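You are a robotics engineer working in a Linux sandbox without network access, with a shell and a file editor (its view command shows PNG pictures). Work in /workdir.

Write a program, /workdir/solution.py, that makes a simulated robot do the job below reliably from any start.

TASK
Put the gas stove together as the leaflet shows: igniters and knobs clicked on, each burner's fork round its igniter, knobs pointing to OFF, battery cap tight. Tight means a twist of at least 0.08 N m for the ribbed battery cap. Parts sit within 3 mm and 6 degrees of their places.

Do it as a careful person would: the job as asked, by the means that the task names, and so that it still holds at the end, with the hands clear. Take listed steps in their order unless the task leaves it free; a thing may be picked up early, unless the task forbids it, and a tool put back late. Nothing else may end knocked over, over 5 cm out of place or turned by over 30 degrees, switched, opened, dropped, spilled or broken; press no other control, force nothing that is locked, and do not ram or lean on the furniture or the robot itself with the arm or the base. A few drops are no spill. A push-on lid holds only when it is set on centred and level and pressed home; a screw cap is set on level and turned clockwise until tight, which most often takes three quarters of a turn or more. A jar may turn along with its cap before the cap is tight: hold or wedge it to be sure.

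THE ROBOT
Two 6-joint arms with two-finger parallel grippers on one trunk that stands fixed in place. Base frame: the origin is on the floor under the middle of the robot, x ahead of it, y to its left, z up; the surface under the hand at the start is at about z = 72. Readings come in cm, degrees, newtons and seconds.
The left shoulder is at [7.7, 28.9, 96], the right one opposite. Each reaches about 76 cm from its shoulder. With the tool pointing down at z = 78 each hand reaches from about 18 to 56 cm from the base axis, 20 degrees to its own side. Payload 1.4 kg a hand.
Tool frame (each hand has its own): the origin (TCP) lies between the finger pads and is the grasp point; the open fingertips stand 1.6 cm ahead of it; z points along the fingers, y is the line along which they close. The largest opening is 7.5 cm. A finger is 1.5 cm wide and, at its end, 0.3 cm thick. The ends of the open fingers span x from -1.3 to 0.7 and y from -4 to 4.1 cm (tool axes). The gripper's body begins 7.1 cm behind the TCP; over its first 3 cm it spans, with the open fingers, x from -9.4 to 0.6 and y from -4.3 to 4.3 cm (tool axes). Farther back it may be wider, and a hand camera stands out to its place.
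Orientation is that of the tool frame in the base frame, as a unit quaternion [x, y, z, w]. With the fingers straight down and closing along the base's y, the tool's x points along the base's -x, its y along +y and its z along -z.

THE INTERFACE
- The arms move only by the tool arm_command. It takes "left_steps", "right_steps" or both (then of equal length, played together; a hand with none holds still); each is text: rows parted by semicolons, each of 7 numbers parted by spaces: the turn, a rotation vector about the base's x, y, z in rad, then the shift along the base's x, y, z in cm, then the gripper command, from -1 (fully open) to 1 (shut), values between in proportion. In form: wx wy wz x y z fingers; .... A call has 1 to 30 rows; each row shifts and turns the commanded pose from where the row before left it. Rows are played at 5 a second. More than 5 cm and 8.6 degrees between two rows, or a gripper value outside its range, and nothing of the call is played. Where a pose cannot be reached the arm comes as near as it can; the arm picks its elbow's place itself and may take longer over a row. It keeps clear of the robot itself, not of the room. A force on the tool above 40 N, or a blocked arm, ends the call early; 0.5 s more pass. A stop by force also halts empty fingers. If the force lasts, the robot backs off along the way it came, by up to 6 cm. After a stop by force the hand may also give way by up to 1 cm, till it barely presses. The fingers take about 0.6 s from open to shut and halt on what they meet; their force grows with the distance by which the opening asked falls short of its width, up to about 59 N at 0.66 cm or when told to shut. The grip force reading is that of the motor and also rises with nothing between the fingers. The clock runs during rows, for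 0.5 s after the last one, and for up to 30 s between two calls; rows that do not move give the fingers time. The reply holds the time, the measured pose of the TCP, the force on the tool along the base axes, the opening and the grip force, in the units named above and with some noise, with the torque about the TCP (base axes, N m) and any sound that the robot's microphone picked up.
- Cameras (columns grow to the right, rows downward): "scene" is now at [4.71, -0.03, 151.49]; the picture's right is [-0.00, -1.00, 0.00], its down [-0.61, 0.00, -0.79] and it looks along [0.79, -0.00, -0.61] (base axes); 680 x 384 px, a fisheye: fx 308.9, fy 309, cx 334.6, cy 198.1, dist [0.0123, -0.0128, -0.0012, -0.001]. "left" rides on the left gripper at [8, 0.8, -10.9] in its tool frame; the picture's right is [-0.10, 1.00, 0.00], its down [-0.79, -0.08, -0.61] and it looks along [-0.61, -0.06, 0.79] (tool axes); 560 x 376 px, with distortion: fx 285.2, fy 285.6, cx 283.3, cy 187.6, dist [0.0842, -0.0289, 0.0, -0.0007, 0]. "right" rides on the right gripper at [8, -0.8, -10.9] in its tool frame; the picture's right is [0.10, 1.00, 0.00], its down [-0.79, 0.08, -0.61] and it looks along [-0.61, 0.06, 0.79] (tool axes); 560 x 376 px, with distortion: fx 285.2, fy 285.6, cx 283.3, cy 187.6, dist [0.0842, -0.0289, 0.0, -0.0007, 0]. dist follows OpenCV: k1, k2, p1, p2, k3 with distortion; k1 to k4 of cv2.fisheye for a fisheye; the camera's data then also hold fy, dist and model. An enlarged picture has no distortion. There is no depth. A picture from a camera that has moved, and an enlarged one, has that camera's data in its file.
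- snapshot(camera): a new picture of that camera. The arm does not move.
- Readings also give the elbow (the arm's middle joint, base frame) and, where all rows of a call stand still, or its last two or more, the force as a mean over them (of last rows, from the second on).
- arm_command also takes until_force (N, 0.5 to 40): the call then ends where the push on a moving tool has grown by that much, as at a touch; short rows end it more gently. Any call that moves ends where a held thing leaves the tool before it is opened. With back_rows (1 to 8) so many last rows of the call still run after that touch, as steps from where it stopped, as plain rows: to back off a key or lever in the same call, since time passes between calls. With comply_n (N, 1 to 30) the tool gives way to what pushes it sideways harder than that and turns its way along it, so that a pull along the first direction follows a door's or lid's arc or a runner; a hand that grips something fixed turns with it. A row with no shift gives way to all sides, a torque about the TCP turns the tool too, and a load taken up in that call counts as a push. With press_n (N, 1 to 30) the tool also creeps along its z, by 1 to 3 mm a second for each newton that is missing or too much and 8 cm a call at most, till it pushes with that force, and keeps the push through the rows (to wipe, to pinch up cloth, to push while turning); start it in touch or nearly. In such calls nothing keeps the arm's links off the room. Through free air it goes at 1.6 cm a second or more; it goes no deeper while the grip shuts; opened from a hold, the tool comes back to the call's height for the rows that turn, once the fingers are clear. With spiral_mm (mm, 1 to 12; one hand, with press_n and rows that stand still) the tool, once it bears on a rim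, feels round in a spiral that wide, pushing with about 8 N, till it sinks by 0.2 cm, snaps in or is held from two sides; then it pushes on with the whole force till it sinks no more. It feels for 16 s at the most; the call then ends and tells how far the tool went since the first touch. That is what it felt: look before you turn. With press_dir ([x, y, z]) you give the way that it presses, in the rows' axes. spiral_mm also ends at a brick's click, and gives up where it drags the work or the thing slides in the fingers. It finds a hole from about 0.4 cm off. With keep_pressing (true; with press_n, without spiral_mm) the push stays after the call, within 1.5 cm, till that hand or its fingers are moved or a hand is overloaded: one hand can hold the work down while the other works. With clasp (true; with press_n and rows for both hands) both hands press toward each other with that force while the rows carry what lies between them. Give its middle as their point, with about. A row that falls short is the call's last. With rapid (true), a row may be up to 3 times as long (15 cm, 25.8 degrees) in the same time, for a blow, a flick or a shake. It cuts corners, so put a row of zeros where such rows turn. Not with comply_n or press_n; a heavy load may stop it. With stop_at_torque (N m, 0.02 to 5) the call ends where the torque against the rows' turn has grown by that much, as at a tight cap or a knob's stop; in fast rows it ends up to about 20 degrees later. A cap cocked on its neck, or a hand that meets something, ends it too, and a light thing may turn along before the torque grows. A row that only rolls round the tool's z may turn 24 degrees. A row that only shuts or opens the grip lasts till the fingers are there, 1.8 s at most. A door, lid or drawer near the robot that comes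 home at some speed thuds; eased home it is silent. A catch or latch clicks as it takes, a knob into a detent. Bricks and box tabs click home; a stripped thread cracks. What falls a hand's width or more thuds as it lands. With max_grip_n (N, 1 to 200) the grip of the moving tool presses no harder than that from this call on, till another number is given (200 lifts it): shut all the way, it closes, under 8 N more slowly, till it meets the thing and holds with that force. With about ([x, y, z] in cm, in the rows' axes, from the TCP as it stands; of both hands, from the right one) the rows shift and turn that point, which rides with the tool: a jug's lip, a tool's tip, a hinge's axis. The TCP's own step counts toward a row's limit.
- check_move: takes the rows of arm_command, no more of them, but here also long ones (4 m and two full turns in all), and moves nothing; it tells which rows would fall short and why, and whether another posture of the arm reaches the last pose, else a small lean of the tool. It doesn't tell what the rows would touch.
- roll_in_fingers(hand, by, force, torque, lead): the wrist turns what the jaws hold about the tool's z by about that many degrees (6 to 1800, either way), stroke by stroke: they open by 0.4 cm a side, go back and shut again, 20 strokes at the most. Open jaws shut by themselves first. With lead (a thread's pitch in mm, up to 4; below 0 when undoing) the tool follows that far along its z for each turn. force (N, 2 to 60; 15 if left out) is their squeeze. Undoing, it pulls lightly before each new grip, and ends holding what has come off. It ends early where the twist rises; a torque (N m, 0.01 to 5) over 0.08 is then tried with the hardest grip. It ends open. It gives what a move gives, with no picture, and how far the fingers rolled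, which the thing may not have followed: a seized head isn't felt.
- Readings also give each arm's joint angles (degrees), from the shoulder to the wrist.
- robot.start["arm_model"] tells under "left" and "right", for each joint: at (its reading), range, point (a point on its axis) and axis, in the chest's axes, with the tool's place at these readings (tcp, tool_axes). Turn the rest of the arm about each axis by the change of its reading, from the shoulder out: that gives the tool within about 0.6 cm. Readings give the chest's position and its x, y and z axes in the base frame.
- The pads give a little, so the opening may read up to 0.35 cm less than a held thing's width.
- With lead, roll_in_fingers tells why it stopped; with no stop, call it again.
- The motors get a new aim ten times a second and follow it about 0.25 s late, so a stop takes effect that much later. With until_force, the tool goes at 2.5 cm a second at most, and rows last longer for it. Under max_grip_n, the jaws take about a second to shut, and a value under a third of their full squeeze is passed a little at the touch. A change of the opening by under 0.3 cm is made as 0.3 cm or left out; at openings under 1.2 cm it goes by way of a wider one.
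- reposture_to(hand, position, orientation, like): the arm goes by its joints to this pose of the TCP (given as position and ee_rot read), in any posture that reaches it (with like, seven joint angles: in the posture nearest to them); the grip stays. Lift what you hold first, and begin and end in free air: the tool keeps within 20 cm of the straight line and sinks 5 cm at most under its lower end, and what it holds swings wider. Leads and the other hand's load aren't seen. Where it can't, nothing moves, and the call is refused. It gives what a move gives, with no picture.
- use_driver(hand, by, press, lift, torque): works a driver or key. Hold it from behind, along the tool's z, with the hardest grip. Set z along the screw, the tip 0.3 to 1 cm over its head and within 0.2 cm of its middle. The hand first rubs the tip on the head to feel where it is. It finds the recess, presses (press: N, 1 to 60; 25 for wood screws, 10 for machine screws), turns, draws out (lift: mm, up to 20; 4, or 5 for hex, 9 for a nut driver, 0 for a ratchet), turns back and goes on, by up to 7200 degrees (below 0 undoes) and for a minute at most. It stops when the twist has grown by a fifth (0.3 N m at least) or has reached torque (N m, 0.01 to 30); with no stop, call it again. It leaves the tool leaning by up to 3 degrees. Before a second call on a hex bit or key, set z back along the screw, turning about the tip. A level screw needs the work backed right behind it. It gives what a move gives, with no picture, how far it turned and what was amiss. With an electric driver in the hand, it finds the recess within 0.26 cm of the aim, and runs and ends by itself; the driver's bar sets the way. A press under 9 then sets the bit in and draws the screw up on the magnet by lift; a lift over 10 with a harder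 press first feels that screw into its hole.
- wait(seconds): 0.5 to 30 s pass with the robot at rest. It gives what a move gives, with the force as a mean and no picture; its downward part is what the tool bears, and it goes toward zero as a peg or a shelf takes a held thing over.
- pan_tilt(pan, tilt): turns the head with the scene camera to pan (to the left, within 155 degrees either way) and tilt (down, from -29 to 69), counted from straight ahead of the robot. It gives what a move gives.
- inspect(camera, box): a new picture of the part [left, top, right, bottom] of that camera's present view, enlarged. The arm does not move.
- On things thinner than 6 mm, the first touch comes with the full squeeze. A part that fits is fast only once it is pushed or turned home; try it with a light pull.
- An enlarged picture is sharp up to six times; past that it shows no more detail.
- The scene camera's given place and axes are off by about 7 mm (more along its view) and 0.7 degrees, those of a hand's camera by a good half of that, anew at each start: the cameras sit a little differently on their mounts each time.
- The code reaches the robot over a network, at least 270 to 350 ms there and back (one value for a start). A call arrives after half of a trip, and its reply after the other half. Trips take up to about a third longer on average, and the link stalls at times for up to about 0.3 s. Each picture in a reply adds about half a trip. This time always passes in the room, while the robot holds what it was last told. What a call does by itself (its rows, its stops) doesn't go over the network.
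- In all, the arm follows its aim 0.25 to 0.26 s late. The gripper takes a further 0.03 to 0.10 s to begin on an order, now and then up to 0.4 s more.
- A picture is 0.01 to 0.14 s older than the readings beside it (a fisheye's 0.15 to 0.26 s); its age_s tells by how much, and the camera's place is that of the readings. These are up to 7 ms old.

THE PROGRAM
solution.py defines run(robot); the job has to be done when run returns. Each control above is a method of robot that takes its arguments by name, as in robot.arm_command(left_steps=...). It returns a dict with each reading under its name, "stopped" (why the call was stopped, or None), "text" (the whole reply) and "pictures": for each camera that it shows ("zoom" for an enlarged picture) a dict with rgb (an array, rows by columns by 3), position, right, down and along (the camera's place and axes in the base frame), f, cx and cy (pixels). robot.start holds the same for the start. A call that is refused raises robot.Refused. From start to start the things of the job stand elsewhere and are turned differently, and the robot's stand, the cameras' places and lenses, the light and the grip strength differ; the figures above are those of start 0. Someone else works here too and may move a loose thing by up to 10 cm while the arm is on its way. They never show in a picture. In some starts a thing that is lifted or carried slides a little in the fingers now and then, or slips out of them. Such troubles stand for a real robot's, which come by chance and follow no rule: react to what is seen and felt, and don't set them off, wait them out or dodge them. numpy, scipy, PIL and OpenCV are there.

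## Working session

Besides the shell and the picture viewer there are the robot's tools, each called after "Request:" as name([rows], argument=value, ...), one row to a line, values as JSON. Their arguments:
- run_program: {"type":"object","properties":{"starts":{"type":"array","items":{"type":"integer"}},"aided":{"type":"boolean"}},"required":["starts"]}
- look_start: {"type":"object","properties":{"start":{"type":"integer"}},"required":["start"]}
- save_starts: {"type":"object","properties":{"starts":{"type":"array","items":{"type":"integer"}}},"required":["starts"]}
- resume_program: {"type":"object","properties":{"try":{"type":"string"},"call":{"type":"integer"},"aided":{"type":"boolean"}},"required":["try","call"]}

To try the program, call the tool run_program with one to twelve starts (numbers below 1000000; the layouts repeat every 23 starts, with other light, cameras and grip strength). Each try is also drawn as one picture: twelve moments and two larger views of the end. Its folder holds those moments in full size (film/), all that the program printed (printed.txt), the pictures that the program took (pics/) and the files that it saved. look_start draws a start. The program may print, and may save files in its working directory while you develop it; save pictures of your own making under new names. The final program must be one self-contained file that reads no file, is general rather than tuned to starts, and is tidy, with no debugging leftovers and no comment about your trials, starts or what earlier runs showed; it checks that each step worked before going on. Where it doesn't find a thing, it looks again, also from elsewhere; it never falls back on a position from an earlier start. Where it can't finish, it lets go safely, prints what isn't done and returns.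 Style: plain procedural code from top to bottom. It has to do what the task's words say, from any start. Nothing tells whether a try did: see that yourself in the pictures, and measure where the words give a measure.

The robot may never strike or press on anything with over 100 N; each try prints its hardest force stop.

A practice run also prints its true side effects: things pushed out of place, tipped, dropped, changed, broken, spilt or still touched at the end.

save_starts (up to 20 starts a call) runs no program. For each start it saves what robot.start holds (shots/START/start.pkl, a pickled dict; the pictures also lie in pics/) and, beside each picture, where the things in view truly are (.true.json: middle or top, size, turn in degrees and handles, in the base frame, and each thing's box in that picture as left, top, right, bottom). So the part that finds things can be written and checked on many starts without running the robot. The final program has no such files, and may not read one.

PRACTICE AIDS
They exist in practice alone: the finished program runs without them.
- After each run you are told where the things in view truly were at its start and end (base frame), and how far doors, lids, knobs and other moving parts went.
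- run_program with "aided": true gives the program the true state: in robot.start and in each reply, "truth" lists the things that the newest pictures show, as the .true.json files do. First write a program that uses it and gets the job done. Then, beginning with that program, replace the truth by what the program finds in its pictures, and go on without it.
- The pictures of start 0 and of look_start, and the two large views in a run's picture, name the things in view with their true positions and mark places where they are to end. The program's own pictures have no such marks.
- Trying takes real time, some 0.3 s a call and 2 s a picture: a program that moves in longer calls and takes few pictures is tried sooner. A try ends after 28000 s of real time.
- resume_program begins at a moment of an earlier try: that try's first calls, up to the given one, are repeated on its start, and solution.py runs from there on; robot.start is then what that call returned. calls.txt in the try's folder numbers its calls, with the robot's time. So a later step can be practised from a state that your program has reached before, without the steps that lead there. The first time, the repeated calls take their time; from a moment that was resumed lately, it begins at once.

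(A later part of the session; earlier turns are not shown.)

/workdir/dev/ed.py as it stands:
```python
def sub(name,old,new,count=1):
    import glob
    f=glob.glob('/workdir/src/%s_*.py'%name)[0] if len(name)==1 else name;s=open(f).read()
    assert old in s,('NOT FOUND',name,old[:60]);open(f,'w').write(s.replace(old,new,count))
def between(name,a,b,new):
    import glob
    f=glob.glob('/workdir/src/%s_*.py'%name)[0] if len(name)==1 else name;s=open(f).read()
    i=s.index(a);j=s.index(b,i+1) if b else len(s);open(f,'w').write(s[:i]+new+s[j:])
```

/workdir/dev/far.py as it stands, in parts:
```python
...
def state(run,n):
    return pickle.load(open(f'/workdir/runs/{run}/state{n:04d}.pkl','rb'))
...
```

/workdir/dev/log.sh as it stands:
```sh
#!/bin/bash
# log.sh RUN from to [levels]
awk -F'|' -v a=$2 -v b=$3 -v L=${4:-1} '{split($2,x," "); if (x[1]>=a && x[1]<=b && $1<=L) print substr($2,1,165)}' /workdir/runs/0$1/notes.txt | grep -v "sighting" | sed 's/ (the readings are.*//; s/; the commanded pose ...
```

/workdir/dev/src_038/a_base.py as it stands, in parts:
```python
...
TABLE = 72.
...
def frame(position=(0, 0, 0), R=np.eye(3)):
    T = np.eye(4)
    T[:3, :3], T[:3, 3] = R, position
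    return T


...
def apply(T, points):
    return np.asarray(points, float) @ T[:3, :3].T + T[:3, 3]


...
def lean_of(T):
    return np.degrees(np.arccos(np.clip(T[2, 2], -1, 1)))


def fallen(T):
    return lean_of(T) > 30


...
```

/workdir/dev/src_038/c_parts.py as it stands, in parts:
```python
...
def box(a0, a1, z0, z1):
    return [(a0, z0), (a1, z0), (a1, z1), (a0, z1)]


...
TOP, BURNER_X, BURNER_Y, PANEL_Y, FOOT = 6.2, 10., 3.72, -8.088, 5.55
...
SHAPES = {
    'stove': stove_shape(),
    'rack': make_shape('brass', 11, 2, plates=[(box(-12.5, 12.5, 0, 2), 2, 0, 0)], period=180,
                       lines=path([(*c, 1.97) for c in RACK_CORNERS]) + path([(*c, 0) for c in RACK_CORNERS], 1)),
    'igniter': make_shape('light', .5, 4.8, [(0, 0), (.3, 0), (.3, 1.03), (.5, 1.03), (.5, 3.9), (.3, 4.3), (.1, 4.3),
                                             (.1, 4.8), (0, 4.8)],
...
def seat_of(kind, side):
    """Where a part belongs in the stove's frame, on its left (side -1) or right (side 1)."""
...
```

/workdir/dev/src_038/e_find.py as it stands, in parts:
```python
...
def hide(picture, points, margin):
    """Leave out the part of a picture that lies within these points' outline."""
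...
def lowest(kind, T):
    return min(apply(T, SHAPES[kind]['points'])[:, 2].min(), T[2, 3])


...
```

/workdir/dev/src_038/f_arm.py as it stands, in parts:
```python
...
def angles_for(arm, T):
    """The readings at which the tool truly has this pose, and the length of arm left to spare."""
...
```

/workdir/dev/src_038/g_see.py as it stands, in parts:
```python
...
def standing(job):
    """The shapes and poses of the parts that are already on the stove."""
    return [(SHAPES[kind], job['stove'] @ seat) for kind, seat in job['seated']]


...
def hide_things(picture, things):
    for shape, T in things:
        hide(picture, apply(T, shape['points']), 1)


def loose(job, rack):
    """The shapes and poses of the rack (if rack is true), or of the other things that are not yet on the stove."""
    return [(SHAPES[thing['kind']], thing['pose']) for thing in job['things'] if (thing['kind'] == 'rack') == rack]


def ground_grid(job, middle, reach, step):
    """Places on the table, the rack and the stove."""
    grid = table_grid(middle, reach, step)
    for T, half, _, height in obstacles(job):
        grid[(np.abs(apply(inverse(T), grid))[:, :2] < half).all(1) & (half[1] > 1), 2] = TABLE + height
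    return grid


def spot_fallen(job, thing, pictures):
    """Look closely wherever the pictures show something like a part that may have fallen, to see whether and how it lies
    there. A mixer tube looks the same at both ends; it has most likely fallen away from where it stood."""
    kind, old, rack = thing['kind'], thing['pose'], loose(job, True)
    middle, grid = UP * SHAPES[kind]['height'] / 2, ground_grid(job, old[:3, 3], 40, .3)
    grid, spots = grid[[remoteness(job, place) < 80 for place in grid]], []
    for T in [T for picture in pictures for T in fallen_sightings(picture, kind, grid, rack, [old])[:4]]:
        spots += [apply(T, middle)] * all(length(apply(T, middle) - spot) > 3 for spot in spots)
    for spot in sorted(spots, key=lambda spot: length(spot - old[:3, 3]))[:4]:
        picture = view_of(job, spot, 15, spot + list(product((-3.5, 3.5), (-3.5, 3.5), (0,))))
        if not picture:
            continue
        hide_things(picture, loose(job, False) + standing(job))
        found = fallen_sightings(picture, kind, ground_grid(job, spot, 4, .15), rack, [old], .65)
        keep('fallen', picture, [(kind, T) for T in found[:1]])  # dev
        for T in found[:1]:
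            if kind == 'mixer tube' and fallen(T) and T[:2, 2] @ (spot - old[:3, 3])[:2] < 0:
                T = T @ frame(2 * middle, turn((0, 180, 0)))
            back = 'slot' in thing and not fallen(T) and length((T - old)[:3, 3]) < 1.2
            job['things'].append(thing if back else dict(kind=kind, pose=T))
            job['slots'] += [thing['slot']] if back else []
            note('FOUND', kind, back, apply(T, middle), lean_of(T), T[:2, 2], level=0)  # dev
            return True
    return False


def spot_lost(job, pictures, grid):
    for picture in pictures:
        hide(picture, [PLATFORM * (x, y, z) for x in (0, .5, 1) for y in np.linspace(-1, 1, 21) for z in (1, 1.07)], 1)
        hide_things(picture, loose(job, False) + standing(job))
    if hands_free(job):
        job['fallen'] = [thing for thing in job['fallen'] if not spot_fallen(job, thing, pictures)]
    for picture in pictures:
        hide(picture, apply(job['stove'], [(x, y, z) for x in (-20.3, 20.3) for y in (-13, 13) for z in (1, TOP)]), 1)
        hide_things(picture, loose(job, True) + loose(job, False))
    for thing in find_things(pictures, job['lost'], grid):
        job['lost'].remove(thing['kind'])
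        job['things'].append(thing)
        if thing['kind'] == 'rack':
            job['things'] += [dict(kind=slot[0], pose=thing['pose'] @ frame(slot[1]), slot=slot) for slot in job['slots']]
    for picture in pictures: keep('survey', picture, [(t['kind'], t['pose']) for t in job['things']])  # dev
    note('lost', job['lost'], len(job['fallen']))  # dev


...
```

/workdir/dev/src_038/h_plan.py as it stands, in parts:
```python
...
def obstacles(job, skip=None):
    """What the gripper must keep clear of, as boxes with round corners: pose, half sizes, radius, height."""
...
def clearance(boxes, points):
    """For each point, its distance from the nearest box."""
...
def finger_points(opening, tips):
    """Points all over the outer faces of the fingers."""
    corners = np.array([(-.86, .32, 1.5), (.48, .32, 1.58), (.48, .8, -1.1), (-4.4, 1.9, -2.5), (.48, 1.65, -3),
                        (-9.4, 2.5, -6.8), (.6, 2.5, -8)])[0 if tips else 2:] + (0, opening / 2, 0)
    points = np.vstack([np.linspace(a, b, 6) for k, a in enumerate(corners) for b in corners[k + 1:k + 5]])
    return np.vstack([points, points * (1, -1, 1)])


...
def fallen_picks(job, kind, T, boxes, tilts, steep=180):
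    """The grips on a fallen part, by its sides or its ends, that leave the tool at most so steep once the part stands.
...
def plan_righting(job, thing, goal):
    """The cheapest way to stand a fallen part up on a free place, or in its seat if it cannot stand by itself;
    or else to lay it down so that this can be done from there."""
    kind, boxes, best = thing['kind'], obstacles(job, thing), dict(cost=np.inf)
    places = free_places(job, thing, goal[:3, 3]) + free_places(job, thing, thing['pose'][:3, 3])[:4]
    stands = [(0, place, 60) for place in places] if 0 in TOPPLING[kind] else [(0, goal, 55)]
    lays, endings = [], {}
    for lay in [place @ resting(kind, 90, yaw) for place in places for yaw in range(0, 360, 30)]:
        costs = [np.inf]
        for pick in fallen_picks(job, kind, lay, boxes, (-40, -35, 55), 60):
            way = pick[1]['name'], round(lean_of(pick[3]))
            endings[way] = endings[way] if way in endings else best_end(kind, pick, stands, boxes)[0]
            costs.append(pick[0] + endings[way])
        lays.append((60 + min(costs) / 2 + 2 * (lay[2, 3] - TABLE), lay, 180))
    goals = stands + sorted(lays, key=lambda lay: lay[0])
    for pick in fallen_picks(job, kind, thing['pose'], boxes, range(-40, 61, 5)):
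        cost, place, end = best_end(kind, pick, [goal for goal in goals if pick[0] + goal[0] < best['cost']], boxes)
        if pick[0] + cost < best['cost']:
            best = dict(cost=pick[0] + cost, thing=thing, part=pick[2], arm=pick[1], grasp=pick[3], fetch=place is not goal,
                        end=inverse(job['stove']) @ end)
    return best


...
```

View /tmp/a.png

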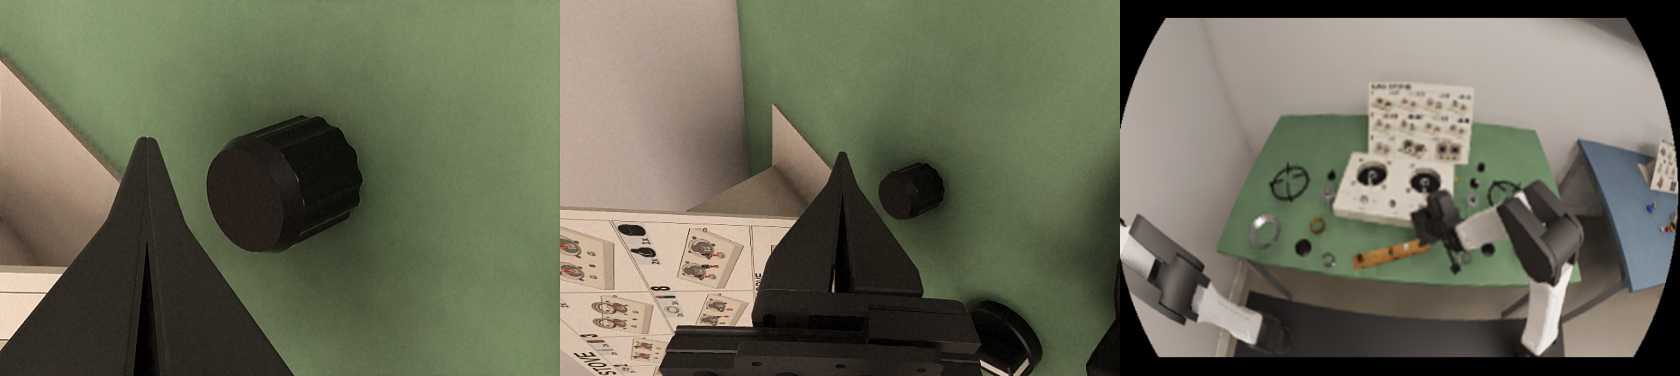

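```bash
cd /workdir; dev/log.sh 38_start6 66 175 1 | cut -c1-150; cd dev; python - <<E
from fallen import *
from far import state
job=state('038_start6',107)
th=[t for t in job['things'] if t['kind']=='igniter' and fallen(t['pose'])][0]
print(th['pose'].round(2));boxes=obstacles(job,th)
for c,arm,part,G in fallen_picks(job,'igniter',th['pose'],boxes,(-40,-35,-30,55,60),60)[:6]:
    T=th['pose']@G;fingers=finger_points(part['width']+part['play'],True)
    camera = apply(T, [arm['mount'][:3, 3], arm['mount'][:3, 3] + (-1, 0, -2.5)])
    ground=lowest('igniter',th['pose'])+.3
    higher = [box for box in boxes if box[0][2, 3] + box[3] > ground + .1]
    print(round(c),arm['name'],round(180-lean_of(T)),round(lean_of(G)),angles_for(arm,T)[0].round(),clearance(boxes, camera).min() - 1.9, camera[:, 2].min() - TABLE - 1.3, clearance(higher, apply(T, fingers)).min(),apply(T, fingers[fingers[:, 2] < -4])[:, 2].min() - ground)
E
```

```text
73 lost [] 1
77 FOUND igniter False [42.,9.3,72.44] 90.08 [0.94,0.35]
77 lost [] 0
77 plan igniter True 110.20 left 105.08
79 thing igniter 0.80 [-0.17,0.46,-0.32,-0.08,0.02,0.01] 0.46
81 thing igniter 0.87 [0.04,-0.08,0.06,-0.02,0.09,0.03] 0.49
83 down [0.37,0.15,-0.46,-0.04,-0.1,0.04] [-2.9,1.6,2.3]
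85 gripped 0.90 [0.29,-0.02,-0.43,-0.03,0.05,0.03] gap -2.42
92 ==  fetched t 331
92 plan igniter True 96.23 left 85.00
94 thing igniter 0.79 [1.14,0.,-0.2,-0.11,-0.15,-0.09] 0.43
96 thing igniter 0.80 [0.9,0.07,-0.12,-0.02,0.03,0.05] 0.48
99 down [-1.13,0.05,0.34,0.04,0.04,0.1] [-2.7,0.9,3.6]
101 gripped 0.92 [-0.16,0.89,0.33,-0.03,0.01,0.08] gap -2.46
107 ==  fetched t 357
107 plan igniter True 96.29 left 85.00
109 thing igniter 0.86 [0.88,0.,0.41,-0.06,-0.18,-0.09] 0.44
111 thing igniter 0.78 [0.94,0.05,-0.11,-0.06,0.09,0.02] 0.45
112 down [-1.07,-0.26,0.42,0.07,0.02,0.11] [-1.1,0.8,3.8]
114 gripped 0.92 [-0.12,0.91,0.58,-0.11,0.03,0.09] gap -2.43
120 ==  fetched t 384
120 plan igniter True 96.28 left 85.00
122 thing igniter 0.83 [1.08,0.,0.57,-0.12,-0.07,-0.07] 0.45
124 thing igniter 0.79 [0.96,0.02,-0.07,-0.03,0.06,0.03] 0.48
125 down [-1.21,-0.02,0.62,0.11,0.09,0.11] [-0.5,0.7,2.4]
127 gripped 0.92 [-0.22,1.21,0.6,-0.08,0.01,0.07] gap -2.46
133 ==  fetched t 413
133 plan igniter True 96.28 left 85.00
135 thing igniter 0.83 [1.21,0.01,0.8,-0.81,-0.1,-0.05] 0.47
135 plan igniter True 95.63 left 86.22
137 thing igniter 0.85 [0.59,0.01,-0.01,-0.02,-0.01,0.01] 0.48
139 thing igniter 0.77 [0.57,0.08,-0.16,-0.03,0.1,0.04] 0.52
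140 down [-0.83,-0.09,0.54,0.11,0.09,0.08] [-1.2,0.5,1.1]
142 gripped 0.92 [0.03,0.83,0.55,-0.12,-0.08,0.04] gap -2.46
148 ==  fetched t 445
148 plan igniter False 51.33 left 50.00
150 thing igniter 0.90 [-0.11,0.,0.11,-0.21,0.18,-0.1] 0.42
152 thing igniter 0.95 [0.05,0.,0.05,0.08,0.09,-0.] 0.42
156 down [-0.,-0.78,-0.39,0.28,-0.2,0.35] [-2.8,1.6,2.7]
158 gripped 0.87 [0.74,0.06,0.25,-0.09,-0.31,0.39] gap -2.06
161 held 0.92 [0.03,0.77,-0.05,0.01,0.03,0.05]
162 stove 0.91 [-0.,0.01,-0.03,0.08,0.06,-0.01]
165    aimed off [0.4,0.03,2.3] turn [0.42,-0.94,0.31] F [1.,-0.,-1.] w 0.87 
167 stove 0.85 [0.11,0.13,-0.05,-0.,0.1,-0.09]
167    entered off [-0.36,0.,0.12] turn [0.28,1.35,0.34] F [1.,-1.,4.] w 0.87 
168    pushed 16 off [-0.17,-0.02,0.14] turn [0.41,0.6,0.31] F [-1.,0.,0.] w 0.87 
169 HEARD heard: snap
169    pushed 20 off [-0.07,0.06,0.02] turn [0.29,0.33,0.36] F [-1.,-0.,-1.] w 0.87 
173 stove 0.91 [-0.05,-0.11,-0.01,0.13,0.12,0.08]
174 seated igniter 0.91 [0.24,0.06,-0.01,-0.03,-0.01,-0.01]
174    truth 
174 ==  3 mixer tube 1 t 510
174 plan mixer tube False 46.72 right 45.00
[[ 0.000e+00  1.000e+00 -1.000e-02  4.279e+01]
 [-0.000e+00 -1.000e-02 -1.000e+00  2.597e+01]
 [-1.000e+00  0.000e+00  0.000e+00  7.252e+01]
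 [ 0.000e+00  0.000e+00  0.000e+00  1.000e+00]]
24 left 30 120 [ 27.  59.  86.  52. 113. -59.] 9.11335632499399 13.86889225677022 0.9054048155317301 1.8836653096470002
252 left 35 125 [ 28.  62.  82.  56. 117. -56.] 9.136884066416018 13.965589574871313 0.0 1.207936235948253
255 left 40 130 [ 29.  66.  77.  61. 121. -53.] 9.06598957313473 13.946106538692657 0.0 0.5207308569771243
260 right 55 145 [ 47.  75.  56.   5.  56. -23.] 1.4109572655706222 -0.03285304335215078 2.5028678011240193 3.5445834271057066
368 right 60 150 [ 46.  74.  62.  -5.  53. -21.] 0.9785346249688613 -1.3040888368348817 2.474305880528704 3.062353829072478Traceback (most recent call last):
  File "<stdin>", line 11, in <module>
OverflowError: cannot convert float infinity to integer
```

```bash
cd /workdir/dev; python - <<E
from ed import *
sub('h',"""    lays, endings = [], {}
""","""    lays, endings, roomy = [], {}, [(T, half, radius + 1, height) for T, half, radius, height in boxes]
""")
sub('h',"fallen_picks(job, kind, lay, boxes, (-40, -35, 55), 60)","fallen_picks(job, kind, lay, roomy, (-40, -35, 55), 60)")
sub('g',"ground_grid(job, spot, 4, .15), rack, [old], .65)","ground_grid(job, spot, 4, .15), rack, [old], .76)")
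sub('g','''def loose(job, rack):''','''def hide_stove(job, picture):
    hide(picture, apply(job['stove'], list(product((-20.3, 20.3), (-13, 13), (1, TOP)))), 1)


def loose(job, rack):''')
sub('g',"""        hide(picture, apply(job['stove'], [(x, y, z) for x in (-20.3, 20.3) for y in (-13, 13) for z in (1, TOP)]), 1)
""","""        hide_stove(job, picture)
""")
sub('g',"""    for T in [T for picture in pictures for T in fallen_sightings""","""    pale = SHAPES[kind]['colour'] == SHAPES['stove']['colour']
    for picture in pictures if pale else ():
        hide_stove(job, picture)
    for T in [T for picture in pictures for T in fallen_sightings""")
sub('g',"""        hide_things(picture, loose(job, False) + standing(job))
        found =""","""        hide_things(picture, loose(job, False) + standing(job))
        if pale:
            hide_stove(job, picture)
        found =""")
E
python - <<E
from fallen import *
from far import state
job=state('038_start6',107)
th=[t for t in job['things'] if t['kind']=='igniter' and fallen(t['pose'])][0]
t=time.time();p=plan_righting(job,th,job['stove']@seat_of('igniter',1));E=job['stove']@p['end'];print(p['cost'],E.round(1),time.time()-t)
for dx,dy in ((0,0),(.7,0),(-.7,0),(0,.7),(0,-.7)):
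    th['pose']=frame((dx,dy,0))@E
    p=plan_righting(job,th,job['stove']@seat_of('igniter',1));print(p['cost'],p['fetch'])
E
```

```text
116.88111374931654 [[-0.  -0.5 -0.9 53.6]
 [-0.  -0.9  0.5  0.2]
 [-1.   0.   0.  78.7]
 [ 0.   0.   0.   1. ]] 1.9262886047363281
47.228575587219325 False
47.25491723947708 False
47.19908182973029 False
47.2047990064345 False
47.25100659418544 False
```

```bash
cd /workdir/dev; python - <<E
from ed import *
sub('h',"min(costs) / 2 + 2 * (lay[2, 3] - TABLE)","min(costs) / 2 + 8 * (lay[2, 3] - TABLE)")
E
python - <<E
from fallen import *
from far import state
job=state('038_start6',107)
th=[t for t in job['things'] if t['kind']=='igniter' and fallen(t['pose'])][0]
t=time.time();p=plan_righting(job,th,job['stove']@seat_of('igniter',1));E=job['stove']@p['end'];print(p['cost'],E.round(1),time.time()-t)
for dx,dy in ((0,0),(.7,0),(-.7,0),(0,.7),(0,-.7)):
    th['pose']=frame((dx,dy,0))@E
    p=plan_righting(job,th,job['stove']@seat_of('igniter',1));print(p['cost'],p['fetch'])
E
cd ..; python dev/build.py --level 0
```

```text
157.18911374931656 [[-0.  -0.5 -0.9 53.6]
 [-0.  -0.9  0.5  0.2]
 [-1.   0.   0.  78.7]
 [ 0.   0.   0.   1. ]] 1.5706226825714111
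47.228575587219325 False
47.25491723947708 False
47.19908182973029 False
47.2047990064345 False
47.25100659418544 False
built 2120 lines
```

Request:
run_program(starts=[34,40,18,19])

```text
start 34: the program ran to its end; ended at 1551 s after 768 calls; force stops 0; side effects: none; picture: runs/039_start34/film.png
truly, at the start (base frame, cm): cream gas stove middle [59.9, 4.4, 75.9], turned -82.0 degrees; brass mixer tube middle [36.1, 14.6, 74.6], turned -88.0 degrees; drip ring middle [41.4, 53.5, 72.9], turned -85.0 degrees; large burner head middle [57.0, 34.7, 73.4], turned -89.0 degrees; large flame ring middle [48.1, 34.8, 72.6], turned -63.0 degrees; large burner cap middle [38.2, 36.7, 72.7], turned -75.0 degrees; black pan support middle [61.6, 50.4, 74.4], turned -96.0 degrees; chrome knob bezel middle [37.2, 24.3, 72.4], turned -112.0 degrees; brass mixer tube middle [36.7, -5.4, 74.6], turned -88.0 degrees; drip ring middle [42.1, -40.2, 72.9], turned -89.0 degrees; small burner head middle [59.0, -23.5, 73.4], turned -90.0 degrees; small flame ring middle [51.4, -25.0, 72.6], turned -113.0 degrees; small burner cap middle [39.9, -24.3, 72.7], turned -96.0 degrees; black pan support middle [60.2, -39.1, 74.4], turned -94.0 degrees; chrome knob bezel middle [36.9, -16.9, 72.4], turned -84.0 degrees; green igniter battery middle [36.4, 4.6, 75.1], turned -88.0 degrees
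truly, at the end (base frame, cm): cream gas stove middle [59.8, 4.4, 75.9], turned -82.0 degrees; drip ring middle [61.6, 15.9, 78.0], turned -147.0 degrees; large burner head middle [61.0, 15.9, 78.6], turned -82.0 degrees; large flame ring middle [61.5, 15.9, 80.2], turned -84.0 degrees; large burner cap middle [61.5, 15.9, 81.0], turned -101.0 degrees; black pan support middle [61.7, 16.0, 80.6], turned -172.0 degrees; chrome knob bezel middle [50.1, 14.3, 78.6], turned 179.0 degrees; drip ring middle [64.6, -4.0, 78.0], turned -101.0 degrees; small burner head middle [63.7, -4.0, 78.6], turned -82.0 degrees; small flame ring middle [64.4, -4.0, 80.2], turned -91.0 degrees; small burner cap middle [64.3, -3.9, 81.0], turned -68.0 degrees; black pan support middle [64.5, -3.9, 80.6], turned 8.0 degrees; chrome knob bezel middle [52.8, -5.5, 78.6], turned -79.0 degrees; white igniter middle [58.1, 15.4, 78.2], turned -39.0 degrees; black stove knob middle [50.1, 14.3, 80.4], turned -82.0 degrees; white igniter middle [61.4, -4.3, 78.2], turned -127.0 degrees
38 ==  0 igniter -1 t 171
64 ==  1 igniter 1 t 238
89 ==  2 mixer tube -1 t 304
Setback: stopped in row 5 (left hand): the held thing left the tool; the commanded pose is now the measured one
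102 SETBACK stopped in row 5 (left hand): the held thing left the tool; the commanded pose is now the measured one
115 FOUND mixer tube False [33.47,14.99,74.84] 90.70 [-1.,-0.01]
133 ==  fetched t 422
157 ==  3 mixer tube 1 t 480
182 ==  4 drip ring -1 t 551
217 ==  5 drip ring 1 t 643
Setback: stopped in row 4 (right hand): the held thing left the tool; the commanded pose is now the measured one
228 SETBACK stopped in row 4 (right hand): the held thing left the tool; the commanded pose is now the measured one
254 ==  6 large burner head -1 t 727
282 ==  7 small burner head 1 t 798
303 ==  8 large flame ring -1 t 857
323 ==  9 small flame ring 1 t 911
358 ==  10 large burner cap -1 t 993
379 ==  11 small burner cap 1 t 1042
402 ==  12 bezel -1 t 1091
424 ==  13 bezel 1 t 1143
451 ==  14 battery 0 t 1236
495 ==  fetched t 1360
517 ==  15 knob -1 t 1421
531 ==  fetched t 1463
566 ==  16 knob 1 t 1561
582 ==  fetched t 1606
608 ==  17 battery cap 0 t 1678
621 ==  fetched t 1717
721 ==  18 pan support -1 t 2223
742 ==  19 pan support 1 t 2269
767 ==  end t 2330

start 40: the program ran to its end; ended at 1901 s after 998 calls; force stops 1, the hardest at 40 N; side effects: none; picture: runs/039_start40/film.png
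truly, at the start (base frame, cm): cream gas stove middle [58.2, 7.0, 75.9], turned -86.0 degrees; brass mixer tube middle [38.5, 13.0, 74.6], turned -90.0 degrees; drip ring middle [43.4, 50.7, 72.9], turned -106.0 degrees; large burner head middle [59.3, 34.6, 73.4], turned -86.0 degrees; large flame ring middle [45.7, 34.9, 72.6], turned -91.0 degrees; large burner cap middle [37.4, 32.4, 72.7], turned -110.0 degrees; black pan support middle [62.5, 48.9, 74.4], turned -83.0 degrees; chrome knob bezel middle [36.9, 22.2, 72.4], turned -67.0 degrees; brass mixer tube middle [38.6, -7.0, 74.6], turned -90.0 degrees; drip ring middle [41.4, -36.3, 72.9], turned -95.0 degrees; small burner head middle [60.7, -19.9, 73.4], turned -91.0 degrees; small flame ring middle [50.3, -20.5, 72.6], turned -78.0 degrees; small burner cap middle [42.1, -23.5, 72.7], turned -104.0 degrees; black pan support middle [61.4, -41.4, 74.4], turned -98.0 degrees; chrome knob bezel middle [36.6, -15.5, 72.4], turned -83.0 degrees; green igniter battery middle [38.5, 3.0, 75.1], turned -90.0 degrees
truly, at the end (base frame, cm): cream gas stove middle [58.2, 7.0, 75.9], turned -86.0 degrees; drip ring middle [61.1, 18.3, 78.0], turned -124.0 degrees; large burner head middle [60.1, 18.3, 78.6], turned -86.0 degrees; large flame ring middle [60.7, 18.3, 80.2], turned -128.0 degrees; large burner cap middle [60.7, 18.3, 81.0], turned -126.0 degrees; black pan support middle [60.9, 18.3, 80.6], turned -176.0 degrees; chrome knob bezel middle [49.1, 17.6, 78.6], turned -81.0 degrees; drip ring middle [62.2, -1.5, 78.0], turned -60.0 degrees; small burner head middle [61.4, -1.6, 78.6], turned -87.0 degrees; small flame ring middle [62.0, -1.6, 80.2], turned -62.0 degrees; small burner cap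 middle [61.9, -1.5, 81.0], turned -78.0 degrees; black pan support middle [62.2, -1.6, 80.6], turned -86.0 degrees; chrome knob bezel middle [50.4, -2.4, 78.6], turned -74.0 degrees; green igniter battery middle [49.8, 7.6, 77.7], turned -79.0 degrees; white igniter middle [57.2, 18.1, 78.2], turned -33.0 degrees; black stove knob middle [79.1, 21.6, 73.3], turned -126.0 degrees
ne
695 FOUND battery cap False [51.79,-68.6,74.42] 89.91 [-0.59,-0.81]
Setback: the battery cap is not in the fingers
705 SETBACK the battery cap is not in the fingers
Setback: the battery cap is not in the fingers
719 SETBACK the battery cap is not in the fingers
Setback: the battery cap is not in the fingers
734 SETBACK the battery cap is not in the fingers
Setback: the battery cap is not in the fingers
749 SETBACK the battery cap is not in the fingers
Setback: the battery cap is not in the fingers
765 SETBACK the battery cap is not in the fingers
Setback: the battery cap is not in the fingers
779 SETBACK the battery cap is not in the fingers
Setback: the battery cap is not in the fingers
793 SETBACK the battery cap is not in the fingers
Setback: the battery cap is not seen well
803 SETBACK the battery cap is not seen well
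Setback: the battery cap is not in the fingers
816 SETBACK the battery cap is not in the fingers
Setback: the battery cap is not seen well
826 SETBACK the battery cap is not seen well
Setback: the battery cap is not in the fingers
842 SETBACK the battery cap is not in the fingers
Setback: the battery cap is not in the fingers
857 SETBACK the battery cap is not in the fingers
862 == FAILED battery cap 0
863 ==  18 pan support -1 t 2296
883 ==  19 pan support 1 t 2348
Setback: stopped in row 5 (right hand): the held thing left the tool; the commanded pose is now the measured one
894 SETBACK stopped in row 5 (right hand): the held thing left the tool; the commanded pose is now the measured one
Setback: the right arm does not get where it is sent
898 SETBACK the right arm does not get where it is sent
Setback: the right arm does not get where it is sent
902 SETBACK the right arm does not get where it is sent
Setback: the right arm does not get where it is sent
906 SETBACK the right arm does not get where it is sent
Setback: the pan support has slid in the fingers
916 SETBACK the pan support has slid in the fingers
Setback: stopped in row 5 (right hand): the held thing left the tool; the commanded pose is now the measured one
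932 SETBACK stopped in row 5 (right hand): the held thing left the tool; the commanded pose is now the measured one
Setback: the right arm does not get where it is sent
936 SETBACK the right arm does not get where it is sent
Setback: the pan support has slid in the fingers
946 SETBACK the pan support has slid in the fingers
997 ==  end t 2567
Not done: the pan support on the left
Not done: the pan support on the right

start 18: the program ran to its end; ended at 1398 s after 743 calls; force stops 0; side effects: none; picture: runs/039_start18/film.png
truly, at the start (base frame, cm): cream gas stove middle [57.2, 3.3, 75.9], turned -91.0 degrees; brass mixer tube middle [37.9, 17.6, 74.6], turned -84.0 degrees; drip ring middle [41.6, 50.9, 72.9], turned -102.0 degrees; large burner head middle [61.0, 34.9, 73.4], turned -90.0 degrees; large flame ring middle [50.0, 33.5, 72.6], turned -115.0 degrees; large burner cap middle [40.5, 34.8, 72.7], turned -90.0 degrees; black pan support middle [63.6, 53.5, 74.4], turned -101.0 degrees; chrome knob bezel middle [37.2, 26.0, 72.4], turned -90.0 degrees; brass mixer tube middle [39.8, -2.3, 74.6], turned -84.0 degrees; drip ring middle [40.4, -36.4, 72.9], turned -100.0 degrees; small burner head middle [60.9, -24.1, 73.4], turned -92.0 degrees; small flame ring middle [48.9, -23.9, 72.6], turned -97.0 degrees; small burner cap middle [38.4, -21.9, 72.7], turned -62.0 degrees; black pan support middle [60.7, -38.0, 74.4], turned -85.0 degrees; chrome knob bezel middle [37.3, -10.6, 72.4], turned -118.0 degrees; green igniter battery middle [38.8, 7.7, 75.1], turned -84.0 degrees
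truly, at the end (base frame, cm): cream gas stove middle [57.2, 3.3, 75.9], turned -91.0 degrees; drip ring middle [60.8, 14.4, 78.0], turned -125.0 degrees; large burner head middle [60.1, 14.5, 78.6], turned -91.0 degrees; large flame ring middle [60.7, 14.4, 80.2], turned -136.0 degrees; large burner cap middle [60.7, 14.4, 81.0], turned -114.0 degrees; black pan support middle [60.9, 14.3, 80.6], turned 179.0 degrees; chrome knob bezel middle [49.1, 14.7, 78.6], turned -94.0 degrees; drip ring middle [60.3, -5.6, 78.0], turned -151.0 degrees; small burner head middle [59.7, -5.6, 78.6], turned -91.0 degrees; small flame ring middle [60.3, -5.6, 80.2], turned -76.0 degrees; small burner cap middle [60.4, -5.6, 81.0], turned -43.0 degrees; black pan support middle [60.4, -5.6, 80.6], turned -1.0 degrees; chrome knob bezel middle [48.6, -5.4, 78.6], turned -110.0 degrees; white igniter middle [57.2, 14.5, 78.2], turned -72.0 degrees; black stove knob middle [49.1, 14.7, 80.4], turned -92.0 degrees; white igniter middle [57.3, -5.5, 78.2], turned -104.0 degrees
38 ==  0 igniter -1 t 165
65 ==  1 igniter 1 t 232
111 ==  2 mixer tube -1 t 331
138 ==  3 mixer tube 1 t 394
161 ==  4 drip ring -1 t 456
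182 ==  5 drip ring 1 t 518
205 ==  6 large burner head -1 t 586
230 ==  7 small burner head 1 t 656
252 ==  8 large flame ring -1 t 712
283 ==  9 small flame ring 1 t 791
306 ==  10 large burner cap -1 t 852
328 ==  11 small burner cap 1 t 908
352 ==  12 bezel -1 t 964
412 ==  13 bezel 1 t 1130
435 ==  14 battery 0 t 1184
465 ==  fetched t 1261
486 ==  15 knob -1 t 1309
500 ==  fetched t 1346
527 ==  16 knob 1 t 1426
543 ==  fetched t 1483
576 ==  17 battery cap 0 t 1574
590 ==  fetched t 1611
694 ==  18 pan support -1 t 2103
714 ==  19 pan support 1 t 2154
742 ==  end t 2229

start 19: the program ran to its end; ended at 1517 s after 754 calls; force stops 1, the hardest at 40 N; side effects: none; picture: runs/039_start19/film.png
truly, at the start (base frame, cm): cream gas stove middle [62.8, 6.0, 75.9], turned -87.0 degrees; brass mixer tube middle [41.1, 14.8, 74.6], turned -108.0 degrees; drip ring middle [43.7, 52.3, 72.9], turned -91.0 degrees; large flame ring middle [47.2, 37.5, 72.6], turned -105.0 degrees; large burner cap middle [35.3, 34.9, 72.7], turned -84.0 degrees; black pan support middle [62.8, 50.7, 74.4], turned -104.0 degrees; chrome knob bezel middle [43.3, 28.4, 72.4], turned -63.0 degrees; brass mixer tube middle [34.9, -4.2, 74.6], turned -108.0 degrees; drip ring middle [43.1, -43.6, 72.9], turned -97.0 degrees; small burner head middle [59.0, -22.6, 73.4], turned -84.0 degrees; small flame ring middle [47.4, -24.8, 72.6], turned -85.0 degrees; small burner cap middle [38.7, -22.4, 72.7], turned -55.0 degrees; black pan support middle [61.4, -39.2, 74.4], turned -96.0 degrees; chrome knob bezel middle [37.6, -14.1, 72.4], turned -102.0 degrees; green igniter battery middle [38.0, 5.3, 75.1], turned -108.0 degrees; white igniter middle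 [39.6, 10.1, 75.4], turned -108.0 degrees
truly, at the end (base frame, cm): cream gas stove middle [62.8, 6.0, 75.9], turned -87.0 degrees; drip ring middle [65.6, 17.3, 78.0], turned -119.0 degrees; large burner head middle [64.8, 17.3, 78.6], turned -85.0 degrees; large flame ring middle [65.5, 17.3, 80.2], turned -127.0 degrees; large burner cap middle [65.4, 17.3, 81.0], turned -166.0 degrees; black pan support middle [65.6, 17.3, 80.6], turned -176.0 degrees; chrome knob bezel middle [53.9, 16.6, 78.6], turned -42.0 degrees; drip ring middle [67.0, -2.7, 78.0], turned -105.0 degrees; small burner head middle [66.0, -2.7, 78.6], turned -86.0 degrees; small flame ring middle [66.7, -2.6, 80.2], turned -68.0 degrees; small burner cap middle [66.8, -2.6, 81.0], turned -24.0 degrees; black pan support middle [66.8, -2.6, 80.6], turned 3.0 degrees; chrome knob bezel middle [55.0, -3.4, 78.6], turned -101.0 degrees; white igniter middle [61.9, 17.1, 78.2], turned -94.0 degrees; black stove knob middle [53.9, 16.6, 80.4], turned -86.0 degrees; white igniter middle [63.7, -2.8, 78.2], turned -126.0 degrees
38 ==  0 igniter -1 t 172
68 ==  1 igniter 1 t 255
92 ==  2 mixer tube -1 t 317
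114 ==  3 mixer tube 1 t 369
143 ==  4 drip ring -1 t 446
167 ==  5 drip ring 1 t 510
188 ==  6 large burner head -1 t 576
210 ==  7 small burner head 1 t 644
227 ==  fetched t 695
250 ==  8 large flame ring -1 t 764
275 ==  9 small flame ring 1 t 833
300 ==  10 large burner cap -1 t 901
324 ==  11 small burner cap 1 t 961
348 ==  12 bezel -1 t 1016
369 ==  13 bezel 1 t 1063
Setback: the bezel has slid in the fingers
396 SETBACK the bezel has slid in the fingers
421 ==  14 battery 0 t 1193
451 ==  fetched t 1276
482 ==  15 knob -1 t 1347
498 ==  fetched t 1402
529 ==  16 knob 1 t 1498
548 ==  fetched t 1554
582 ==  17 battery cap 0 t 1656
596 ==  fetched t 1696
704 ==  18 pan support -1 t 2316
727 ==  19 pan support 1 t 2379
753 ==  end t 2441
```

```bash
cd /workdir; dev/log.sh 39_start40 400 700 1 | cut -c1-160
```

```text
401 stove 0.77 [-0.,-0.06,0.02,0.07,-0.04,0.13]
402 seated small burner cap 0.71 [-0.04,-0.06,-0.,0.02,-0.11,-0.07]
402    truth 
402 ==  12 bezel -1 t 1063
402 plan bezel False 7.38 left 5.00
404 thing bezel 0.88 [-0.03,0.05,0.,-0.08,-0.12,0.09] 0.09
406 thing bezel 0.86 [0.02,-0.03,-0.,-0.07,-0.08,0.01] 0.10
408 down [-0.56,0.57,0.04,-0.12,0.12,-0.26] [-1.1,-0.9,7.1]
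410 gripped 4.41 [0.06,-0.58,0.06,-0.12,-0.32,0.] gap -0.28
413 held 0.83 [-0.11,0.23,0.01,-0.2,0.02,-0.04]
414 stove 0.88 [-0.04,0.08,-0.1,0.04,-0.19,0.05]
416    aimed off [0.46,0.04,1.93] turn [-0.41,-1.17,0.11] F [0.,1.,-1.] w 4.41 
418 stove 0.83 [0.05,0.1,0.05,0.02,-0.07,-0.]
419    entered off [-0.08,0.14,0.33] turn [-0.31,0.95,0.2] F [-7.,2.,4.] w 4.40 
423 stove 0.77 [0.05,-0.06,0.11,0.07,-0.08,0.18]
424 seated bezel 0.83 [-0.06,0.45,-0.,-0.04,-0.02,0.07]
424    truth 
424 ==  13 bezel 1 t 1114
424 plan bezel False 21.77 right 20.00
429 thing bezel 0.90 [-0.19,0.18,-0.,-0.26,-0.04,-0.04] -0.04
431 thing bezel 0.88 [-0.02,0.07,-0.,-0.01,-0.,-0.07] -0.11
433 down [-0.29,0.75,0.01,-0.07,-0.1,-0.32] [-1.8,-0.9,9.1]
435 gripped 4.38 [0.03,-0.68,0.02,-0.07,0.08,0.02] gap -0.31
436 STOP stopped in row 6 (right hand): the held thing left the tool
436 SETBACK stopped in row 6 (right hand): the held thing left the tool
441 plan bezel False 21.81 right 20.00
443 thing bezel 0.88 [0.04,0.01,-0.,0.47,0.38,0.04] -0.08
445 thing bezel 0.87 [0.07,0.06,-0.,-0.03,0.08,-0.02] -0.09
447 down [-0.41,0.81,-0.12,-0.07,-0.21,-0.31] [-3.5,-1.1,7.9]
449 gripped 4.37 [-0.07,-0.91,-0.1,-0.12,0.13,0.03] gap -0.31
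452 held 0.87 [0.02,0.03,-0.01,-0.27,-0.01,0.01]
453 stove 0.85 [-0.03,0.14,0.29,-0.07,0.2,0.05]
462    aimed off [0.31,-0.01,1.6] turn [0.82,-0.78,0.01] F [-1.,-0.,-2.] w 4.37 
464 stove 0.91 [-0.12,0.25,0.07,0.05,0.,-0.02]
464    entered off [0.07,0.06,-0.07] turn [0.57,0.27,0.1] F [-3.,-2.,1.] w 4.37 
468 stove 0.85 [0.07,0.04,0.03,0.13,0.1,0.13]
469 seated bezel 0.87 [-0.22,-0.03,-0.,-0.02,-0.06,0.02]
469    truth 
469 ==  14 battery 0 t 1215
474 thing battery 0.79 [-0.11,-0.25,-0.,0.07,-1.27,0.01] 0.61
476 thing battery 0.86 [-0.17,-0.21,-0.,-0.14,-0.19,-0.01] 0.60
478 thing battery 0.79 [-0.2,-0.01,-0.,-0.02,-0.05,0.01] 0.61
479 down [0.35,0.18,-0.07,0.1,0.17,-0.16] [-2.1,3.3,1.1]
481 gripped 1.27 [0.24,-0.22,0.02,-0.02,-0.26,-0.17] gap -0.18
483 held 0.88 [0.15,0.76,-0.01,-0.03,0.03,-0.]
483 rake 304.35 (38, -8, -45, 90, np.float64(4.7), np.float64(0.7))
488 ==  fetched t 1266
492 thing battery 0.88 [-0.14,0.15,-0.,0.24,0.2,0.04] 6.24
494 thing battery 0.92 [-0.07,-0.07,0.,0.,-0.08,-0.03] 6.22
498 down [-0.26,-0.44,-0.05,-0.23,-0.01,0.27] [1.,0.8,1.7]
500 gripped 1.25 [-0.44,0.12,0.25,0.01,-0.11,0.29] gap 0.24
502 held 0.85 [0.22,3.95,-0.2,-0.13,0.03,0.09]
502 rake 32.20 (50, 32, 22, 60, np.float64(4.8), np.float64(1.4))
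504 thing battery cap 0.95 [0.11,-0.09,-0.,0.21,0.58,-0.3] -0.30
506 thing battery cap 0.85 [-0.15,-0.05,-0.,0.27,-0.08,-0.1] -0.40
507 hook [-0.01,0.43,-0.21,-0.24,-0.25,1.18]
508 hook low [0.04,1.72,-0.29,-0.82,-0.25,-0.24] 0.29
510 dragged [0.27,0.14,0.56,-3.72,-4.21,-0.74] -0.20 [10.4,0.,-4.1]
513 thing battery cap 0.95 [-0.05,-0.09,-0.,3.65,1.35,0.08] -0.32
514 held 0.87 [0.35,0.73,-0.14,-0.05,-0.02,0.05]
514 rake 62.24 (38, -32, 0, -90, np.float64(6.7), np.float64(0.6))
516 thing battery cap 0.85 [0.16,0.12,-0.,0.3,-0.19,-0.01] -0.33
518 thing battery cap 0.30 [-0.03,-0.04,-0.,0.34,-0.39,0.07] -0.25
522 hook [-0.68,0.23,-1.16,-0.06,-0.5,-1.58]
523 hook low [-0.83,-3.58,-1.35,1.28,-0.68,3.] 3.85
526 dragged [0.25,0.43,-0.16,-4.97,3.36,-1.61] -0.75 [8.7,0.2,-4.4]
529 thing battery cap 0.90 [0.03,-0.04,-0.,4.13,-0.77,0.03] -0.30
530 held 0.87 [0.55,-0.1,-0.43,-0.01,0.02,-0.01]
530 rake 37.79 (46, 24, -45, 60, np.float64(6.8), np.float64(1.4))
532 thing battery cap 0.92 [-0.19,0.01,-0.,-0.07,0.16,-0.11] -0.40
534 thing battery cap 0.85 [-0.,0.14,-0.,0.19,0.04,-0.08] -0.49
534 hook [-0.04,-0.31,0.04,-0.14,0.02,1.01]
535 hook low [-0.15,0.89,0.19,-0.75,0.05,-0.54] -0.00
537 dragged [0.07,0.64,-0.13,-5.67,2.24,-1.19] -0.65 [7.5,-1.1,-4.3]
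540 thing battery cap 0.97 [-0.,-0.02,0.,2.35,1.05,0.1] -0.39
541 held 0.88 [-0.11,0.43,0.27,-0.02,-0.,0.05]
541 rake 12.53 (50, 32, 0, 75, np.float64(3.6), np.float64(3.1))
543 thing battery cap 0.90 [-0.06,0.03,-0.,0.08,0.19,-0.01] -0.40
545 thing battery cap 0.78 [-0.02,0.03,0.,0.14,0.16,-0.02] -0.42
546 hook [0.23,-0.29,0.19,-0.05,-0.14,0.99]
547 hook low [0.26,0.96,0.12,-0.5,-0.18,-0.43] 0.12
549 dragged [0.08,0.38,-0.13,-5.26,-3.15,-1.14] -0.59 [7.2,1.6,-4.7]
552 thing battery cap 0.88 [0.18,-0.15,0.,3.12,-0.27,0.05] -0.37
557 ==  fetched t 1485
557 plan battery False 11.46 left 10.00
560 thing battery 0.82 [0.16,0.17,0.,-0.,-0.15,-0.02] 6.18
562 thing battery 0.84 [0.06,-0.05,0.,0.05,0.17,0.02] 6.20
565 down [0.45,-0.57,-0.35,-0.04,-0.06,0.1] [-3.,0.5,1.7]
567 gripped 1.27 [0.49,0.33,-0.45,-0.09,0.08,-0.07] gap -0.09
570 held 0.90 [-0.02,-0.07,0.,-0.02,0.03,-0.03]
571 stove 0.86 [0.04,0.06,0.06,0.03,-0.06,0.03]
573    aimed off [0.38,-0.,4.87] turn [-0.38,-0.97,0.02] F [1.,-1.,-1.] w 1.27 
575 stove 0.86 [0.07,0.15,0.1,0.05,-0.02,0.01]
575    entered off [-0.03,-0.02,2.6] turn [-0.37,0.92,-0.08] F [-4.,1.,0.] w 1.27 
576    lowered off [0.03,-0.1,0.43] turn [-0.31,1.02,-0.2] F [1.,-0.,2.] w 1.27 
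580 stove 0.73 [0.02,-0.06,0.1,0.08,-0.08,0.19]
581 seated battery 0.81 [0.06,-0.1,0.,0.02,0.02,0.11]
581    truth 
581 ==  15 knob -1 t 1541
581 SETBACK the knob is out of reach
587 scene 0.80 [-0.3,-0.24,-0.01,-0.,0.02,1.32]
587 lost [] 0
587 SETBACK the knob is out of reach
592 scene 0.80 [-0.3,-0.24,-0.01,-0.,0.02,1.32]
592 lost [] 0
592 SETBACK the knob is out of reach
597 scene 0.81 [-0.31,-0.24,-0.01,-0.,0.02,1.32]
597 lost [] 0
597 SETBACK the knob is out of reach
597 == FAILED knob -1
597 ==  16 knob 1 t 1639
602 scene 0.81 [-0.3,-0.24,-0.01,-0.,0.02,1.32]
602 lost [] 0
602 plan knob False 32.97 right 20.00
604 thing knob 0.81 [0.14,0.06,-6.66,-1.24,-0.32,-0.06] -0.06
604 plan knob False 31.52 right 20.00
606 thing knob 0.75 [0.2,0.25,-0.85,0.02,-0.06,-0.01] -0.07
608 thing knob 0.73 [0.18,0.21,-0.03,-0.07,0.2,-0.05] -0.12
610 down [0.12,0.29,-0.36,-0.06,0.01,-0.33] [-1.4,0.1,3.7]
612 gripped 1.02 [-0.19,-0.16,-0.49,0.04,0.07,-0.02] gap -0.35
615 held 0.92 [0.54,0.56,0.54,-0.4,0.01,0.06]
616 stove 0.88 [-0.27,-0.09,-0.25,0.08,0.01,0.02]
621    aimed off [0.23,-0.01,1.45] turn [-0.61,-1.45,-0.37] F [0.,0.,-0.] w 1.02 
623 stove 0.90 [-0.27,0.09,-0.06,0.,0.05,-0.06]
624    entered off [-0.09,-0.14,0.62] turn [-0.7,-0.52,-0.67] F [-1.,-0.,6.] w 1.02 
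626 held 0.91 [-0.17,0.19,0.07,0.03,-0.,-0.02]
633    aimed off [0.59,-0.03,2.69] turn [-0.33,-3.01,-0.26] F [5.,3.,-0.] w 1.02 
635 stove 0.90 [-0.24,0.11,-0.12,-0.,0.02,-0.07]
635    entered off [-0.3,-0.07,0.75] turn [-0.47,-0.41,-0.27] F [-3.,0.,7.] w 1.02 
637 held 0.95 [-0.12,-0.04,-0.01,-0.,0.,-0.01]
639    aimed off [0.56,0.03,1.92] turn [-0.42,-1.76,-0.2] F [1.,1.,-2.] w 1.02 
641 stove 0.91 [-0.21,0.09,0.02,-0.01,0.11,-0.05]
641    entered off [-0.03,-0.03,0.09] turn [-0.42,0.18,-0.34] F [-0.,-0.,4.] w 1.02 
642 HEARD heard: snap
642    pushed 16 off [0.03,-0.11,0.03] turn [-0.4,-0.1,-0.39] F [4.,3.,0.] w 1.02 
646 stove 0.88 [-0.02,-0.03,-0.19,0.12,0.07,0.1]
647 seated knob 0.78 [-0.5,0.45,-1.17,0.,-0.02,0.]
647    truth 
647 ==  17 battery cap 0 t 1800
647 plan battery cap True 75.77 right 56.00
649 thing battery cap 0.82 [0.02,-0.03,0.,-0.01,0.04,0.01] -0.36
651 thing battery cap 0.89 [-0.04,-0.06,-0.,0.05,0.05,-0.01] -0.37
652 down [0.42,-0.21,-0.49,-0.07,-0.19,-0.06] [-3.,0.2,1.]
654 gripped 2.79 [-0.15,0.22,-0.65,-0.07,0.22,-0.] gap -0.07
656 HEARD heard: thud
656 STOP stopped in row 12 (right hand): the held thing left the tool
656 SETBACK stopped in row 12 (right hand): the held thing left the tool
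667 scene 0.81 [-0.29,-0.27,-0.,-0.01,0.02,1.32]
669 lost [] 1
673 lost [] 1
679 lost [] 1
686 lost [] 1
690 lost [] 1
695 FOUND battery cap False [51.79,-68.6,74.42] 89.91 [-0.59,-0.81]
695 lost [] 0
695 plan battery cap True 121.97 right 89.93
697 thing battery cap 0.63 [-0.01,0.,1.53,-1.08,1.76,-0.2] 2.22
697 plan battery cap True 120.55 right 89.91
699 thing battery cap 0.59 [0.1,-0.07,0.23,0.52,0.22,-0.31] 1.91
```

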